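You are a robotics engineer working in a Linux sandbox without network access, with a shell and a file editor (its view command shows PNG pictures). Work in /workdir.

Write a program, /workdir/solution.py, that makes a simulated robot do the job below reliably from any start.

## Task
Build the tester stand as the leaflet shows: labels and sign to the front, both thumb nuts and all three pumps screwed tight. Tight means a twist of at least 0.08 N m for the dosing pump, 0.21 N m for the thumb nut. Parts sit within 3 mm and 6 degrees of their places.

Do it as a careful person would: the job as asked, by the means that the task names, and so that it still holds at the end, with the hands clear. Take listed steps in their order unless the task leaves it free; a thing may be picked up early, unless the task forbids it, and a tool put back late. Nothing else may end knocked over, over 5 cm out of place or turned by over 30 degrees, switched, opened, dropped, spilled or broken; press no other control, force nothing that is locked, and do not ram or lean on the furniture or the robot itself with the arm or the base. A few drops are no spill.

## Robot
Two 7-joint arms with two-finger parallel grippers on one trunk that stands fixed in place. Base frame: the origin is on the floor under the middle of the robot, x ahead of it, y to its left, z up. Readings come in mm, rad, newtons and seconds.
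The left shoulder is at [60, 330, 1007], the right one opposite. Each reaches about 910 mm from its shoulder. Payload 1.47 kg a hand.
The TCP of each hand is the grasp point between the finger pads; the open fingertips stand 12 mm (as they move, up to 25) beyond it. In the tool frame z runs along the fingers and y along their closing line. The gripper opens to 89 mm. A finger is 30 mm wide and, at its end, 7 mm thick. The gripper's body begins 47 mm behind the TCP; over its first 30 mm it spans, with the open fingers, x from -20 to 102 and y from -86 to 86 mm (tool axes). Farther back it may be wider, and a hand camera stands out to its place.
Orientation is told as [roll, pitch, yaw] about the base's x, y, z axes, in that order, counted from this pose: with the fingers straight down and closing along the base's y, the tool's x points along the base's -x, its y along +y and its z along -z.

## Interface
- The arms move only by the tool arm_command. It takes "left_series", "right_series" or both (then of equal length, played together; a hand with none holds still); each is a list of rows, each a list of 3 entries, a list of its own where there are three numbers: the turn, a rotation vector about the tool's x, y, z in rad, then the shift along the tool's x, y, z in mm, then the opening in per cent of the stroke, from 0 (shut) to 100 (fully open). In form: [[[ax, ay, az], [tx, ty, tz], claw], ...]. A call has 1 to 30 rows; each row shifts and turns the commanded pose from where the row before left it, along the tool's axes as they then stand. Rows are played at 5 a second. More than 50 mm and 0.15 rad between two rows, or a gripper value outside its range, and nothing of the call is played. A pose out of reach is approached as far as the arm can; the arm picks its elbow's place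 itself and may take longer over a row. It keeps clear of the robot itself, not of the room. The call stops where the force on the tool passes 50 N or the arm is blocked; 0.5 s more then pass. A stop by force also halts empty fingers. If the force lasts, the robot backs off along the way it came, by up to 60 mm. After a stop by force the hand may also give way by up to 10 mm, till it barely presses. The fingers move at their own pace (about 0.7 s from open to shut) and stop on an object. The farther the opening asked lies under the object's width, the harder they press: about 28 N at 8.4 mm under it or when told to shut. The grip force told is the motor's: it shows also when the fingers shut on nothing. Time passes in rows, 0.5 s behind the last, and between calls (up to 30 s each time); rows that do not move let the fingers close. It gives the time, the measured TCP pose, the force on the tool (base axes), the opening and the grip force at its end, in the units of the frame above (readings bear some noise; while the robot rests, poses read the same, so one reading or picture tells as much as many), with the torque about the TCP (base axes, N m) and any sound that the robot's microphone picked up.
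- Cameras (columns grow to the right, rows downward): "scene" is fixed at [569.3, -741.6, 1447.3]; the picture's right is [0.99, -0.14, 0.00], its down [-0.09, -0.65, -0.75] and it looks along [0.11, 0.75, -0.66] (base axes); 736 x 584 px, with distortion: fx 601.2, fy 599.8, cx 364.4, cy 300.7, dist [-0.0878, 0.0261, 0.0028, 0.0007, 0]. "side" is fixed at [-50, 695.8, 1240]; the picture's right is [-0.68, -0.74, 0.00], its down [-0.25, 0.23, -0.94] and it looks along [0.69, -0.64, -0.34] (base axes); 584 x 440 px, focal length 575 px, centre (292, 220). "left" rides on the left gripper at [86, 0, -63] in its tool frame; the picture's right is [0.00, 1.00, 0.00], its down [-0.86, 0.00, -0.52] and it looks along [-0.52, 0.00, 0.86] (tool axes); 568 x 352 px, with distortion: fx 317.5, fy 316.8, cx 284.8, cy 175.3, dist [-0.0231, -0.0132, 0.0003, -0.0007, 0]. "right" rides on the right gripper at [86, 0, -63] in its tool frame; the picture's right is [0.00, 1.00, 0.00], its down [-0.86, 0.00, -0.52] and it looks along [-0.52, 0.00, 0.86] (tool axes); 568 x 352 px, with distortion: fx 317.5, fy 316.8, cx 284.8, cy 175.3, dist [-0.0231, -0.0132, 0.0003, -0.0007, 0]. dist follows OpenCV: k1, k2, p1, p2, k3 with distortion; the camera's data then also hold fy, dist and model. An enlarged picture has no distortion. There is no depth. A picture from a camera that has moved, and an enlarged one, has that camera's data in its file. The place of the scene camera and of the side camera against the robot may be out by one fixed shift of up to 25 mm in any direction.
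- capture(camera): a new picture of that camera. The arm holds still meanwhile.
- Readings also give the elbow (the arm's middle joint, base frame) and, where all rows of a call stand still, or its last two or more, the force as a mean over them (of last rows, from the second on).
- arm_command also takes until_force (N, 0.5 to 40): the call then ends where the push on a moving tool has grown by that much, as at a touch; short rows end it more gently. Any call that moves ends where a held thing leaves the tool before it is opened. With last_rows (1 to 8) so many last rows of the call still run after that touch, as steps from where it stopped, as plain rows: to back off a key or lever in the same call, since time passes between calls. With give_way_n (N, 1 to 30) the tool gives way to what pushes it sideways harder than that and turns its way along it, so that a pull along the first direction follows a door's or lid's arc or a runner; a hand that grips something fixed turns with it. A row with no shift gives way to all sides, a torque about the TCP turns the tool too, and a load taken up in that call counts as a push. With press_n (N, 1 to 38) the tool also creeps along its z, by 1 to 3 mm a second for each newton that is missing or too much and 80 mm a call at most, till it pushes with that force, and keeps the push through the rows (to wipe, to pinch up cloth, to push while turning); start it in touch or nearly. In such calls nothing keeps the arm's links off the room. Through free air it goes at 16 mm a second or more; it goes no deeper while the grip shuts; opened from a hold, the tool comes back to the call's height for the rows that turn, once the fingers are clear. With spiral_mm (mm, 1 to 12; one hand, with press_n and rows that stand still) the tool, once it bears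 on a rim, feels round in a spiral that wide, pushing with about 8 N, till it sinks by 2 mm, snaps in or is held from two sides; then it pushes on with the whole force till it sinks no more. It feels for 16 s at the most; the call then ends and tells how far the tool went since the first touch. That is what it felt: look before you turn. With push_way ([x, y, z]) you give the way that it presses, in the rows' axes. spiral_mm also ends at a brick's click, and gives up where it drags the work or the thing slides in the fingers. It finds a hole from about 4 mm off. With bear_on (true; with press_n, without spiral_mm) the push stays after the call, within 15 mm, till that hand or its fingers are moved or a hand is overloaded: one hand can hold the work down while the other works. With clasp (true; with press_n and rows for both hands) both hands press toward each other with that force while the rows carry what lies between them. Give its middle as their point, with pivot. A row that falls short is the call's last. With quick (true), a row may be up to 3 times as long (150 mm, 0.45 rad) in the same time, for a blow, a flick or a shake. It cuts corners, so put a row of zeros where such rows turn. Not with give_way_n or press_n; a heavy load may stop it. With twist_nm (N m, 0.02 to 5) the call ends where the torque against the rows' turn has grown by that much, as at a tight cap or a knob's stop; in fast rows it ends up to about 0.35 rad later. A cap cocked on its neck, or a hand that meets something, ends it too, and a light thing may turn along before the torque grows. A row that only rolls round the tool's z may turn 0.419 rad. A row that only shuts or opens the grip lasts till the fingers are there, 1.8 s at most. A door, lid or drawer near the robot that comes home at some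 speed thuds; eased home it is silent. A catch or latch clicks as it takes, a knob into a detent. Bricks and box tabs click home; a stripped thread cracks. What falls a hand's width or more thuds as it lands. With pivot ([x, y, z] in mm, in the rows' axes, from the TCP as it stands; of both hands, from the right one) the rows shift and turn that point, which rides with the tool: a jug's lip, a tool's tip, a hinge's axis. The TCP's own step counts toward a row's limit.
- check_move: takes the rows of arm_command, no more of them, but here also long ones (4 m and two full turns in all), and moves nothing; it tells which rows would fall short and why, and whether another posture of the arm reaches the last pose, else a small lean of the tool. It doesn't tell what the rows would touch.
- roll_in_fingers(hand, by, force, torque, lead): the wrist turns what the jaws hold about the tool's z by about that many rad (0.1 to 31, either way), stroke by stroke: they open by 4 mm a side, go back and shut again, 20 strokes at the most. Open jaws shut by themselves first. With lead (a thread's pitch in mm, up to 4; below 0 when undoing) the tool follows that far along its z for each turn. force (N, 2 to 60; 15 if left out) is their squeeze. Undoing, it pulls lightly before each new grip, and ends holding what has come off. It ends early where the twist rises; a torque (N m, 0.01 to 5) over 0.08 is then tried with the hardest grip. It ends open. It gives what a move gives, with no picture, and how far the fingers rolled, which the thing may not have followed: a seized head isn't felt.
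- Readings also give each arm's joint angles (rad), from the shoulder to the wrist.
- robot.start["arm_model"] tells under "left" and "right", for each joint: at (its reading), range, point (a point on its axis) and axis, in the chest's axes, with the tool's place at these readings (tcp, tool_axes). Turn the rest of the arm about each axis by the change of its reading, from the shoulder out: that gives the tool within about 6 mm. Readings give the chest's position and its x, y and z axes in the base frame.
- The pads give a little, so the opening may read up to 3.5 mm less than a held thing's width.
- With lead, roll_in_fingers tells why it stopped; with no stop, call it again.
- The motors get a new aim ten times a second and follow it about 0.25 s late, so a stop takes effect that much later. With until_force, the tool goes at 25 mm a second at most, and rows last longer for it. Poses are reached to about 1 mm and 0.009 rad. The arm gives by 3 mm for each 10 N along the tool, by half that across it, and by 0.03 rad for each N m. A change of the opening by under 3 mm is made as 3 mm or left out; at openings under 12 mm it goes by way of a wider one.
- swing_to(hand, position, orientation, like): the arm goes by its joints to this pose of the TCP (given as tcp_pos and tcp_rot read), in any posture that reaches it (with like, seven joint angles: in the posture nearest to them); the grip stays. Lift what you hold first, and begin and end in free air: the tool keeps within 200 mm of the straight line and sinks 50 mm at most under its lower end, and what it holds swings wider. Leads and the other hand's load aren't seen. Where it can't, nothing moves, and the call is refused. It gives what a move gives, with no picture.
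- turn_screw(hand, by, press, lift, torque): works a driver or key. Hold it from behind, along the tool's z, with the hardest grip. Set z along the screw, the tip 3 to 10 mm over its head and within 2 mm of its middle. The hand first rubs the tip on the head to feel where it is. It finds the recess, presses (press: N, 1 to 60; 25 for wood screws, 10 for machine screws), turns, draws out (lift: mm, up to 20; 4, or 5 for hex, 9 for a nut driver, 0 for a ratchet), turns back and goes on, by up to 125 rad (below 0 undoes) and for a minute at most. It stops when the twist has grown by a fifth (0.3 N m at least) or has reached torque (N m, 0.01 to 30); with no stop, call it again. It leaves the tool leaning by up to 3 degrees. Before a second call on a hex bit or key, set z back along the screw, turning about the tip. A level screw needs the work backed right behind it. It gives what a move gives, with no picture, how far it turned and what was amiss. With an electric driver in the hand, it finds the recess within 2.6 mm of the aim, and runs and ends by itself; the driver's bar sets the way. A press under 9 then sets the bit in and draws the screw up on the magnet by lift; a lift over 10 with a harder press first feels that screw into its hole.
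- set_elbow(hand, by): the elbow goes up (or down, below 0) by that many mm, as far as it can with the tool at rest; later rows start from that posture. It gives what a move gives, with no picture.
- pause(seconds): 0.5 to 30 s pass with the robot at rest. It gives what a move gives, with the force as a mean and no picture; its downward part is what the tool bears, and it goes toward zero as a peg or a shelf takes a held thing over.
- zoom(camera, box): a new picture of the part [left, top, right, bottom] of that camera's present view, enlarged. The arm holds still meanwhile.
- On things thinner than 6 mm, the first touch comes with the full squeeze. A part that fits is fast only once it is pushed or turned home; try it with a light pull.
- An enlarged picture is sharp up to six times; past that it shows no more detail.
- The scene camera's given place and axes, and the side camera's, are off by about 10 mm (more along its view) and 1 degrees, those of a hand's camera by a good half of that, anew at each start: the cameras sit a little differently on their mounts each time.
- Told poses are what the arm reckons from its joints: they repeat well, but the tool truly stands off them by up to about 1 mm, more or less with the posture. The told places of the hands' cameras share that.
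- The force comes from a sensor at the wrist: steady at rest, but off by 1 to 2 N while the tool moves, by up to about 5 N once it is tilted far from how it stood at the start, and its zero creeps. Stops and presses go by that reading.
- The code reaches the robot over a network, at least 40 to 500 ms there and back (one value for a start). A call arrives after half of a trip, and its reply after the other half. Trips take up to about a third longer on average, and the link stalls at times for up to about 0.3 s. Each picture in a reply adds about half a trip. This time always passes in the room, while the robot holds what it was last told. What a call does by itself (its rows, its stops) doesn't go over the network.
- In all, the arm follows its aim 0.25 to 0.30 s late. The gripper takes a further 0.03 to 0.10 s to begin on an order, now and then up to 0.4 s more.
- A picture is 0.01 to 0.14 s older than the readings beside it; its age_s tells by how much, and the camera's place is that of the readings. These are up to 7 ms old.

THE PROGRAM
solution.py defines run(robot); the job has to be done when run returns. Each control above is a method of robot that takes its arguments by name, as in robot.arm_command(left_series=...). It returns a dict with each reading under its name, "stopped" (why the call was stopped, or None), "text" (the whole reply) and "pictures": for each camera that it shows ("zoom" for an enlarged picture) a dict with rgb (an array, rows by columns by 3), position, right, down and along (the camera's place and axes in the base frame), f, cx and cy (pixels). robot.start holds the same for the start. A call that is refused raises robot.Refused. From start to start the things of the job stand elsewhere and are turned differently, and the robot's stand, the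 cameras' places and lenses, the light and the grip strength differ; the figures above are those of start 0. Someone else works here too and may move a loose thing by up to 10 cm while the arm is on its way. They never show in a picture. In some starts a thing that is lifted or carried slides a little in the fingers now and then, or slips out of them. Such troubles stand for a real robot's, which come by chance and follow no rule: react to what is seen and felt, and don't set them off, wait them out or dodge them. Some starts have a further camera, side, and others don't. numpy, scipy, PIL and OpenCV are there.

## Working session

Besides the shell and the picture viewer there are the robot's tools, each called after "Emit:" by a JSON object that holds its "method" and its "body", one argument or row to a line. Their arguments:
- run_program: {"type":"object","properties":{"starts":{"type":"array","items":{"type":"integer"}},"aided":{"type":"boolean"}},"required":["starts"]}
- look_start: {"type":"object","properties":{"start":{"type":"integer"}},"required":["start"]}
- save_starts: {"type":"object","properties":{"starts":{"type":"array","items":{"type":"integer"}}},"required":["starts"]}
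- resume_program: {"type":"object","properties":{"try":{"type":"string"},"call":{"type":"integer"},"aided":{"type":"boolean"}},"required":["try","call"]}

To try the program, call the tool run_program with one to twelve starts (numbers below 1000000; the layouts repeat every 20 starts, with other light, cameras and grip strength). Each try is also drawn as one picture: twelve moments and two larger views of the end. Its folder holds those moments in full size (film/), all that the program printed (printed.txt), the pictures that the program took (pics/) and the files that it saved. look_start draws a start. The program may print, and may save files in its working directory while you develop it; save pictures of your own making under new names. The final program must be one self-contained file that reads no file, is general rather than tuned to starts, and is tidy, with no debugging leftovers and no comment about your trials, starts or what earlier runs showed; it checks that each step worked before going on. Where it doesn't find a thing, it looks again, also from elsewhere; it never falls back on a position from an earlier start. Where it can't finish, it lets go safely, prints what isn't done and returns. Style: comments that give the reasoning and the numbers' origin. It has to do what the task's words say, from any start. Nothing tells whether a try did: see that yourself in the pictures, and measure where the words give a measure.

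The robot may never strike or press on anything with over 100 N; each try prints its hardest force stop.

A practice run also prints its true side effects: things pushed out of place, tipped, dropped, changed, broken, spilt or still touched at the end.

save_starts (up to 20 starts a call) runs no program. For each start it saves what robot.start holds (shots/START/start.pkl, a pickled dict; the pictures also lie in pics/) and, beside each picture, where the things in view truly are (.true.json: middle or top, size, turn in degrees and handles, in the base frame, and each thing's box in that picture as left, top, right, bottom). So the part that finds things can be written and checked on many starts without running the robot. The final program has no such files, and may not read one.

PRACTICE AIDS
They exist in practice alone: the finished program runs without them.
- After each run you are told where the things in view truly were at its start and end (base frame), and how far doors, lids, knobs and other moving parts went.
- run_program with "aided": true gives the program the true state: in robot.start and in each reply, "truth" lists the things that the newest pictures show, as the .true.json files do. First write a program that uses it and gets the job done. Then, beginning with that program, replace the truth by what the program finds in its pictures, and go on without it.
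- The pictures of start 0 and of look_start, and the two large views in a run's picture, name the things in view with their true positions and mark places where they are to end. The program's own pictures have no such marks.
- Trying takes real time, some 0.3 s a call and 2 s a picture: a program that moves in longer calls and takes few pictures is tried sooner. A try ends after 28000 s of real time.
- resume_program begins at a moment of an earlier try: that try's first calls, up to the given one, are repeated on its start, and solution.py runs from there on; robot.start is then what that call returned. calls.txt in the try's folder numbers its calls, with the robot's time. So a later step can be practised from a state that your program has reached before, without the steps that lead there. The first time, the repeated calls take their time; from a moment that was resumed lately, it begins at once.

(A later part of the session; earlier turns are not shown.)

Emit:
{"method": "run_program", "body": {
  "starts": [20,22,24,26,27,28]
}}

```text
start 20: the program ran to its end; ended at 803 s after 234 calls; force stops 0; side effects: none; picture: runs/067_start20/film.png
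truly, at the start (base frame, mm): tester bottle middle [586.0, 307.0, 792.0], turned -70.0 degrees; tester bottle middle [567.0, 406.0, 792.0], turned -103.0 degrees; tester bottle middle [568.0, 216.0, 792.0], turned -81.0 degrees; locking plate middle [685.0, 330.0, 758.0], turned -90.0 degrees; drip tray middle [638.0, -281.0, 749.0], turned -87.0 degrees; tester sign middle [770.0, 290.0, 841.0], turned -90.0 degrees; dosing pump middle [748.0, -230.0, 812.0], turned -90.0 degrees; dosing pump middle [748.0, -300.0, 812.0], turned -90.0 degrees; dosing pump middle [748.0, -370.0, 812.0], turned -90.0 degrees; thumb nut middle [558.0, -235.0, 748.0], turned -74.0 degrees; thumb nut middle [586.0, -297.0, 748.0], turned -90.0 degrees
truly, at the end (base frame, mm): tester bottle middle [710.0, 72.0, 806.0], turned -90.0 degrees; tester bottle middle [710.0, 0.0, 806.0], turned -90.0 degrees; tester bottle middle [710.0, -73.0, 806.0], turned -90.0 degrees; locking plate middle [711.0, 0.0, 839.0], turned -90.0 degrees; drip tray middle [638.0, -281.0, 749.0], turned -87.0 degrees; tester sign middle [772.0, 290.0, 841.0], turned -90.0 degrees; dosing pump middle [748.0, -230.0, 812.0], turned -90.0 degrees; dosing pump middle [775.0, -108.0, 764.0], turned 174.0 degrees; dosing pump middle [704.0, -75.0, 833.0], turned -65.0 degrees; thumb nut middle [558.0, -235.0, 748.0], turned -74.0 degrees; thumb nut middle [586.0, -297.0, 748.0], turned -90.0 degrees
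[109] trouble: the right hand stopped: HARNESS drop at [ 747. -345.  996.]
[123] found dosing pump (598.0, -576.9, 759.2; yaw -81.5, tilt 78.6) [ 0.5  0.9 -0.2]
[150] trouble: the dosing pump is not in its seat
[158] found dosing pump (715.0, -70.6, 863.4; yaw 24.1, tilt 3.3) [0.1 0.  1. ]
[178] in; nozzle 23 seat 0
[195] trouble: the right hand stopped: HARNESS drop at [ 723. -110. 1020.]
[233] Given up: harness wall time. Not done: dosing pump, dosing pump.
calls 234 shots 56 wall 1056

start 22: the program ran to its end; ended at 537 s after 183 calls; force stops 0; side effects: none; picture: runs/067_start22/film.png
truly, at the start (base frame, mm): tester bottle middle [580.0, 296.0, 792.0], turned -68.0 degrees; tester bottle middle [542.0, 411.0, 792.0], turned -118.0 degrees; tester bottle middle [553.0, 110.0, 792.0], turned -99.0 degrees; locking plate middle [685.0, 330.0, 758.0], turned -90.0 degrees; drip tray middle [615.0, -262.0, 749.0], turned -104.0 degrees; tester sign middle [770.0, 290.0, 841.0], turned -90.0 degrees; dosing pump middle [748.0, -230.0, 812.0], turned -90.0 degrees; dosing pump middle [748.0, -300.0, 812.0], turned -90.0 degrees; dosing pump middle [748.0, -370.0, 812.0], turned -90.0 degrees; thumb nut middle [542.0, -121.0, 748.0], turned -97.0 degrees; thumb nut middle [535.0, -291.0, 748.0], turned -105.0 degrees
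truly, at the end (base frame, mm): tester bottle middle [710.0, 71.0, 806.0], turned -90.0 degrees; tester bottle middle [711.0, -1.0, 806.0], turned -90.0 degrees; tester bottle middle [711.0, -72.0, 826.0], turned -77.0 degrees; locking plate middle [713.0, 1.0, 853.0], turned -89.0 degrees; drip tray middle [615.0, -262.0, 749.0], turned -104.0 degrees; tester sign middle [772.0, 290.0, 841.0], turned -90.0 degrees; dosing pump middle [748.0, -230.0, 812.0], turned -90.0 degrees; dosing pump middle [748.0, -300.0, 812.0], turned -90.0 degrees; dosing pump middle [713.0, -77.0, 853.0], turned -18.0 degrees; thumb nut middle [542.0, -121.0, 748.0], turned -97.0 degrees; thumb nut middle [535.0, -291.0, 748.0], turned -105.0 degrees
[116] trouble: the right hand stopped: HARNESS drop at [ 730. -234.  995.]
[129] found dosing pump (566.0, -56.6, 759.9; yaw 143.8, tilt 78.4) [ 0.3 -0.9 -0.2]
[156] trouble: the dosing pump is not in its seat
[158] found dosing pump (871.8, -53.3, 756.2; yaw 11.7, tilt 90.0) [ 1.   0.2 -0. ]
[158] trouble: no hand can bring the dosing pump from where it is to its place
[169] found dosing pump (709.7, -68.7, 876.6; yaw 80.8, tilt 46.4) [ 0.7 -0.   0.7]
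[171] trouble: the dosing pump is not where it was
[175] found dosing pump (717.3, -72.5, 860.2; yaw -34.6, tilt 7.2) [0.1 0.  1. ]
[182] trouble: the fingers met something above the dosing pump
[182] Given up: the dosing pump could not be fitted. Not done: dosing pump, dosing pump, dosing pump.
calls 183 shots 43 wall 744

start 24: the program ran to its end; ended at 714 s after 201 calls; force stops 0; side effects: ts pump0 on the floor; picture: runs/067_start24/film.png
truly, at the start (base frame, mm): tester bottle middle [574.0, 296.0, 792.0], turned -74.0 degrees; tester bottle middle [609.0, 414.0, 792.0], turned -105.0 degrees; tester bottle middle [559.0, 200.0, 792.0], turned -104.0 degrees; locking plate middle [685.0, 330.0, 758.0], turned -90.0 degrees; drip tray middle [651.0, -296.0, 749.0], turned -89.0 degrees; tester sign middle [770.0, 290.0, 841.0], turned -90.0 degrees; dosing pump middle [748.0, -230.0, 812.0], turned -90.0 degrees; dosing pump middle [748.0, -300.0, 812.0], turned -90.0 degrees; dosing pump middle [748.0, -370.0, 812.0], turned -90.0 degrees; thumb nut middle [549.0, -212.0, 748.0], turned -61.0 degrees; thumb nut middle [577.0, -282.0, 748.0], turned -76.0 degrees; tester stand base middle [700.0, 0.0, 801.0], turned -90.0 degrees
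truly, at the end (base frame, mm): tester bottle middle [711.0, 72.0, 806.0], turned -90.0 degrees; tester bottle middle [710.0, 0.0, 806.0], turned -90.0 degrees; tester bottle middle [711.0, -73.0, 806.0], turned -90.0 degrees; locking plate middle [709.0, -1.0, 839.0], turned -90.0 degrees; drip tray middle [651.0, -296.0, 749.0], turned -89.0 degrees; tester sign middle [772.0, 290.0, 841.0], turned -90.0 degrees; dosing pump middle [-49.0, 550.0, 13.0], turned -35.0 degrees; dosing pump middle [713.0, 6.0, 833.0], turned 154.0 degrees; dosing pump middle [704.0, -72.0, 833.0], turned -96.0 degrees; thumb nut middle [549.0, -212.0, 748.0], turned -61.0 degrees; thumb nut middle [577.0, -282.0, 748.0], turned -76.0 degrees
[120] in; nozzle -5 seat 0
[133] trouble: the right hand stopped: HARNESS drop at [651.  -1. 975.]
[147] found dosing pump (587.0, 18.6, 756.1; yaw -64.1, tilt 90.0) [-0.4  0.9  0. ]
[165] in; nozzle -115 seat -120
[179] trouble: the right hand stopped: HARNESS drop at [ 694.   65. 1020.]
[183] found dosing pump (895.1, 103.9, 755.9; yaw 21.7, tilt 90.0) [0.9 0.4 0. ]
[183] trouble: no hand can bring the dosing pump from where it is to its place
[194] found dosing pump (741.1, -36.2, 787.6; yaw -178.9, tilt 90.0) [-1. -0. -0.]
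[194] trouble: no hand can bring the dosing pump from where it is to its place
[197] found dosing pump (873.4, 265.2, 740.5; yaw 58.1, tilt 0.0) [-0.  0.  1.]
[197] trouble: no hand can bring the dosing pump from where it is to its place
[200] Given up: harness wall time. Not done: dosing pump.
calls 201 shots 45 wall 1022

start 26: the program ran to its end; ended at 698 s after 193 calls; force stops 0; side effects: none; picture: runs/067_start26/film.png
truly, at the start (base frame, mm): tester bottle middle [546.0, 298.0, 792.0], turned -83.0 degrees; tester bottle middle [557.0, 398.0, 792.0], turned -137.0 degrees; tester bottle middle [613.0, 252.0, 792.0], turned -84.0 degrees; locking plate middle [685.0, 330.0, 758.0], turned -90.0 degrees; drip tray middle [639.0, -278.0, 749.0], turned -70.0 degrees; tester sign middle [770.0, 290.0, 841.0], turned -90.0 degrees; dosing pump middle [748.0, -230.0, 812.0], turned -90.0 degrees; dosing pump middle [748.0, -300.0, 812.0], turned -90.0 degrees; dosing pump middle [748.0, -370.0, 812.0], turned -90.0 degrees; thumb nut middle [555.0, -186.0, 748.0], turned -60.0 degrees; thumb nut middle [533.0, -315.0, 748.0], turned -65.0 degrees; tester stand base middle [700.0, 0.0, 801.0], turned -90.0 degrees
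truly, at the end (base frame, mm): tester bottle middle [710.0, 71.0, 806.0], turned -90.0 degrees; tester bottle middle [710.0, 0.0, 806.0], turned -89.0 degrees; tester bottle middle [710.0, -72.0, 806.0], turned -90.0 degrees; locking plate middle [711.0, 0.0, 839.0], turned -90.0 degrees; drip tray middle [639.0, -278.0, 749.0], turned -70.0 degrees; tester sign middle [772.0, 290.0, 841.0], turned -90.0 degrees; dosing pump middle [748.0, -230.0, 812.0], turned -90.0 degrees; dosing pump middle [755.0, -122.0, 776.0], turned 151.0 degrees; dosing pump middle [704.0, -68.0, 833.0], turned -122.0 degrees; thumb nut middle [555.0, -186.0, 748.0], turned -60.0 degrees; thumb nut middle [533.0, -315.0, 748.0], turned -65.0 degrees
[115] trouble: the right hand stopped: HARNESS drop at [ 720. -153.  996.]
[130] found dosing pump (498.0, -87.8, 755.2; yaw -165.5, tilt 89.7) [1.  0.2 0. ]
[150] in; nozzle -31 seat -30
[163] trouble: the right hand stopped: HARNESS drop at [ 717.  -83. 1020.]
[170] found dosing pump (731.9, -111.2, 856.3; yaw 168.1, tilt 90.0) [-1.   0.2  0. ]
[178] found dosing pump (713.9, 0.2, 895.8; yaw -132.9, tilt 0.0) [ 0. -0. -1.]
[181] trouble: the dosing pump is not where it was
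[184] found dosing pump (968.0, 39.2, 754.4; yaw -157.5, tilt 90.0) [0.9 0.4 0. ]
[184] trouble: no hand can bring the dosing pump from where it is to its place
[189] found dosing pump (741.6, -54.9, 791.1; yaw -39.3, tilt 89.4) [-0.8  0.7  0. ]
[189] trouble: no hand can bring the dosing pump from where it is to its place
[192] Given up: harness wall time. Not done: dosing pump, dosing pump.
calls 193 shots 43 wall 1051

start 27: the program ran to its end; ended at 622 s after 176 calls; force stops 1, the hardest at 65 N; side effects: none; picture: runs/067_start27/film.png
truly, at the start (base frame, mm): tester bottle middle [594.0, 295.0, 792.0], turned -61.0 degrees; tester bottle middle [575.0, 397.0, 792.0], turned -75.0 degrees; tester bottle middle [591.0, 191.0, 792.0], turned -93.0 degrees; locking plate middle [685.0, 330.0, 758.0], turned -90.0 degrees; drip tray middle [677.0, -334.0, 749.0], turned -94.0 degrees; tester sign middle [770.0, 290.0, 841.0], turned -90.0 degrees; dosing pump middle [748.0, -230.0, 812.0], turned -90.0 degrees; dosing pump middle [748.0, -300.0, 812.0], turned -90.0 degrees; dosing pump middle [748.0, -370.0, 812.0], turned -90.0 degrees; thumb nut middle [558.0, -221.0, 748.0], turned -102.0 degrees; thumb nut middle [585.0, -284.0, 748.0], turned -68.0 degrees; tester stand base middle [700.0, 0.0, 801.0], turned -90.0 degrees
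truly, at the end (base frame, mm): tester bottle middle [711.0, 71.0, 806.0], turned -90.0 degrees; tester bottle middle [713.0, 0.0, 807.0], turned -90.0 degrees; tester bottle middle [709.0, -72.0, 823.0], turned -90.0 degrees; locking plate middle [718.0, 1.0, 852.0], turned -86.0 degrees; drip tray middle [677.0, -334.0, 749.0], turned -94.0 degrees; tester sign middle [772.0, 290.0, 841.0], turned -90.0 degrees; dosing pump middle [748.0, -230.0, 812.0], turned -90.0 degrees; dosing pump middle [748.0, -300.0, 812.0], turned -90.0 degrees; dosing pump middle [719.0, -79.0, 848.0], turned -8.0 degrees; thumb nut middle [558.0, -221.0, 748.0], turned -102.0 degrees; thumb nut middle [585.0, -284.0, 748.0], turned -68.0 degrees
[110] trouble: the right hand stopped: HARNESS drop at [705. -73. 995.]
[122] found dosing pump (559.1, 19.1, 755.6; yaw 129.7, tilt 89.9) [ 0.6 -0.8  0. ]
[146] trouble: the dosing pump is not in its seat
[148] found dosing pump (845.3, -70.1, 755.1; yaw 162.4, tilt 90.0) [ 1.  -0.3 -0. ]
[148] trouble: no hand can bring the dosing pump from where it is to its place
[156] found dosing pump (774.5, -88.6, 779.0; yaw -63.1, tilt 33.6) [-0.5  0.2  0.8]
[157] trouble: the right hand stopped: stopped in row 20 (right hand): the force on the tool passed its limit at 65 
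[167] found dosing pump (717.8, -72.1, 859.2; yaw 1.9, tilt 17.4) [0.3 0.  1. ]
[174] trouble: the fingers met something above the dosing pump
[175] Given up: the dosing pump could not be fitted. Not done: dosing pump, dosing pump, dosing pump.
calls 176 shots 40 wall 870

start 28: the program ran to its end; ended at 631 s after 157 calls; force stops 0; side effects: none; picture: runs/067_start28/film.png
truly, at the start (base frame, mm): tester bottle middle [568.0, 293.0, 792.0], turned -95.0 degrees; tester bottle middle [571.0, 422.0, 792.0], turned -112.0 degrees; tester bottle middle [606.0, 198.0, 792.0], turned -80.0 degrees; locking plate middle [685.0, 330.0, 758.0], turned -90.0 degrees; drip tray middle [634.0, -264.0, 749.0], turned -99.0 degrees; tester sign middle [770.0, 290.0, 841.0], turned -90.0 degrees; dosing pump middle [748.0, -230.0, 812.0], turned -90.0 degrees; dosing pump middle [748.0, -300.0, 812.0], turned -90.0 degrees; dosing pump middle [748.0, -370.0, 812.0], turned -90.0 degrees; thumb nut middle [536.0, -256.0, 748.0], turned -116.0 degrees; thumb nut middle [565.0, -336.0, 748.0], turned -87.0 degrees; tester stand base middle [700.0, 0.0, 801.0], turned -90.0 degrees
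truly, at the end (base frame, mm): tester bottle middle [711.0, 72.0, 806.0], turned -90.0 degrees; tester bottle middle [710.0, 0.0, 806.0], turned -90.0 degrees; tester bottle middle [710.0, -72.0, 806.0], turned -90.0 degrees; locking plate middle [711.0, 0.0, 839.0], turned -90.0 degrees; drip tray middle [634.0, -264.0, 749.0], turned -99.0 degrees; tester sign middle [772.0, 290.0, 841.0], turned -90.0 degrees; dosing pump middle [748.0, -230.0, 812.0], turned -90.0 degrees; dosing pump middle [748.0, -300.0, 812.0], turned -90.0 degrees; dosing pump middle [748.0, -370.0, 812.0], turned -98.0 degrees; thumb nut middle [536.0, -256.0, 748.0], turned -116.0 degrees; thumb nut middle [565.0, -336.0, 748.0], turned -87.0 degrees
[112] trouble: the right hand stopped: HARNESS drop at [ 750. -371.  996.]
[129] found dosing pump (908.9, -644.8, 755.3; yaw 121.5, tilt 90.0) [ 0.5 -0.9 -0. ]
[129] trouble: no hand can bring the dosing pump from where it is to its place
[147] found dosing pump (911.1, -125.2, 755.3; yaw 0.9, tilt 90.0) [ 1.  0. -0.]
[147] trouble: no hand can bring the dosing pump from where it is to its place
[153] found dosing pump (908.7, -646.4, 755.3; yaw 122.9, tilt 90.0) [ 0.5 -0.8  0. ]
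[153] trouble: no hand can bring the dosing pump from where it is to its place
[156] Given up: harness wall time. Not done: dosing pump, dosing pump, dosing pump.
calls 157 shots 40 wall 1009
```

```bash
cd /workdir; dev/T 067_start22 140 157 | grep -v capt | cut -c1-210; echo; dev/T 067_start27 131 147 | grep -v capt| cut -c1-210;
```

```text
140 r n=2  (695.8, -59.7, 958.6; yaw -44.7, tilt 55.3) F[-1.3 -2.   1.3] w=30.8
141 r n=2  (696.6, -58.7, 957.5; yaw -45.2, tilt 54.9) F[-1.3 -2.   1.7] w=30.8
142 r n=2  (695.5, -59.8, 957.6; yaw -44.6, tilt 54.9) F[-1.2 -1.8  1.4] w=30.8
143 r n=24 {'until_force': 4.0} (695.5, -58.9, 876.9; yaw -44.6, tilt 54.8) F[-1.3 -1.3  2.1] w=30.8 STOP row 23 (right hand): touch
144 r n=2  (695.7, -59.3, 878.8; yaw -44.7, tilt 54.9) F[-1.  -1.9  1.4] w=30.8
145 r n=7 {'until_force': 4.0} (695.3, -59.1, 876.8; yaw -44.7, tilt 54.8) F[-1.4 -2.1  2.1] w=30.8 STOP row 4 (right hand): touch
   # spiral dosing pump 5.1
146 r n=3 {'press_n': 6.0, 'spiral_mm': 3.0} (696.2, -61.7, 871.6; yaw -44.8, tilt 55.9) F[-0.8 -0.9  2.3] w=30.8 STOP row 3 (right hand): it sank and bears again, or is held from two sides;
   # short dosing pump 0.3
147 r n=1  (696.1, -61.8, 871.5; yaw -44.8, tilt 55.9) F[-1.3 -1.9  1.7] w=42.6
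148 r n=5  (695.4, -62.8, 941.2; yaw -44.8, tilt 55.9) F[-1.2 -2.   1.5] w=42.6
149 r n=9  (605.2, -82.1, 955.9; yaw 0.0, tilt 24.1) F[-1.4 -0.4  0.1] w=88.5
   # check dosing pump True 1.0 1.6 (-0.1, -0.2, 0.4; yaw -3.6, tilt 3.0)
151 r n=30  (624.3, -128.7, 954.7; yaw 136.5, tilt 24.3) F[ 0.8  0.1 -1.2] w=88.5
152 r n=14  (633.0, -148.0, 954.6; yaw 40.0, tilt 23.9) F[-0.9 -0.1 -0.8] w=88.5
   # check dosing pump True 0.8 1.6 (-0.1, 0.9, 1.4; yaw 1.0, tilt 0.4)
154 r n=30  (626.4, -44.5, 954.5; yaw -99.0, tilt 22.7) F[ 0.  -0.8  0.1] w=88.5
155 r n=9  (624.5, -16.3, 954.4; yaw -40.1, tilt 24.2) F[-0.9 -0.5  0.6] w=88.5
   # check dosing pump True 0.7 1.4 (0.7, 0.8, 1.0; yaw 2.5, tilt 0.7)
   # PRINT trouble: the dosing pump is not in its seat
   # ==== LOCATE 1 dosing pump call 156 shot 34
157 r n=7  (584.1, -82.8, 986.6; yaw 0.2, tilt 4.1) F[-0.3  0.  -0.1] w=88.5

   # sight ('dosing pump', (5.4, 0.3, 26.2; yaw -125.8, tilt 55.0)) None 
132 r n=3  (697.8, -58.2, 959.3; yaw -52.3, tilt 54.8) F[-0.3  0.  -0.7] w=30.7
133 r n=24 {'until_force': 4.0} (697.8, -56.7, 878.1; yaw -52.4, tilt 55.2) F[-0.1 -0.3 -0.1] w=30.7 STOP row 24 (right hand): touch
134 r n=2  (698.0, -56.9, 880.0; yaw -52.3, tilt 55.2) F[-0.2 -0.2 -0.6] w=30.7
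135 r n=6 {'until_force': 4.0} (698.1, -56.8, 878.0; yaw -52.5, tilt 55.2) F[-0.4 -0.2  0.3] w=30.7 STOP row 5 (right hand): touch
   # spiral dosing pump 4.5
136 r n=3 {'press_n': 6.0, 'spiral_mm': 3.0} (698.9, -60.9, 872.7; yaw -51.1, tilt 55.8) F[0.7 0.6 5.6] w=30.7
   # short dosing pump -0.6
137 r n=1  (698.9, -61.2, 872.6; yaw -51.2, tilt 55.8) F[ 0.  -0.2 -0.3] w=42.9
138 r n=5  (698.4, -61.2, 938.6; yaw -51.1, tilt 55.2) F[-0.2 -0.2 -0.6] w=42.9
139 r n=9  (598.7, -77.0, 956.4; yaw 0.0, tilt 24.3) F[ 0.  -0.2 -0.2] w=88.7
   # check dosing pump True 0.6 1.1 (0.4, -0.2, 0.2; yaw 1.2, tilt 1.5)
141 r n=30  (616.5, -125.8, 955.9; yaw 136.7, tilt 24.1) F[ 0.4 -0.2  0. ] w=88.7
142 r n=14  (624.0, -146.6, 955.9; yaw 40.0, tilt 23.9) F[ 0.1 -0.1 -0.1] w=88.7
   # check dosing pump True 1.6 0.5 (0.8, -1.0, -0.6; yaw 2.4, tilt 1.8)
144 r n=30  (623.0, -37.9, 954.7; yaw -98.8, tilt 22.5) F[-0.1  0.1  0. ] w=88.7
145 r n=9  (623.6, -7.8, 955.3; yaw -39.8, tilt 23.9) F[-0.1 -0.2 -0.1] w=88.7
   # check dosing pump True 1.7 0.6 (0.6, -1.2, -0.4; yaw 2.3, tilt 1.7)
   # PRINT trouble: the dosing pump is not in its seat
   # ==== LOCATE 1 dosing pump call 146 shot 32
147 r n=7  (579.7, -79.5, 988.8; yaw -0.1, tilt 4.5) F[-0.1 -0.1 -0.1] w=88.7
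```

```bash
cd /workdir; ls; wc src/*; cat dev/final.sh dev/b.sh
```

```text
dev
pics
runs
shots
solution.py
src
start0
    98    310   2465 src/a_geom.py
   391   2529  19153 src/b_vision.py
   295   2176  14168 src/c_parts.py
   216   1379  10847 src/d_arm.py
   339   2577  19201 src/e_find.py
   279   1911  15671 src/f_scene.py
   581   3719  30844 src/g_job.py
  2199  14601 112349 total
#!/bin/bash
cd /workdir; cat src/*.py | grep -vP '^\s*note\(' > solution.py; python3 -c "import solution" && wc -l solution.py; grep -n "note(" solution.py
#!/bin/bash
cd /workdir; cat src/*.py dev/wrap.py "$@" > solution.py; python3 -c "import solution" && wc -l solution.py
```

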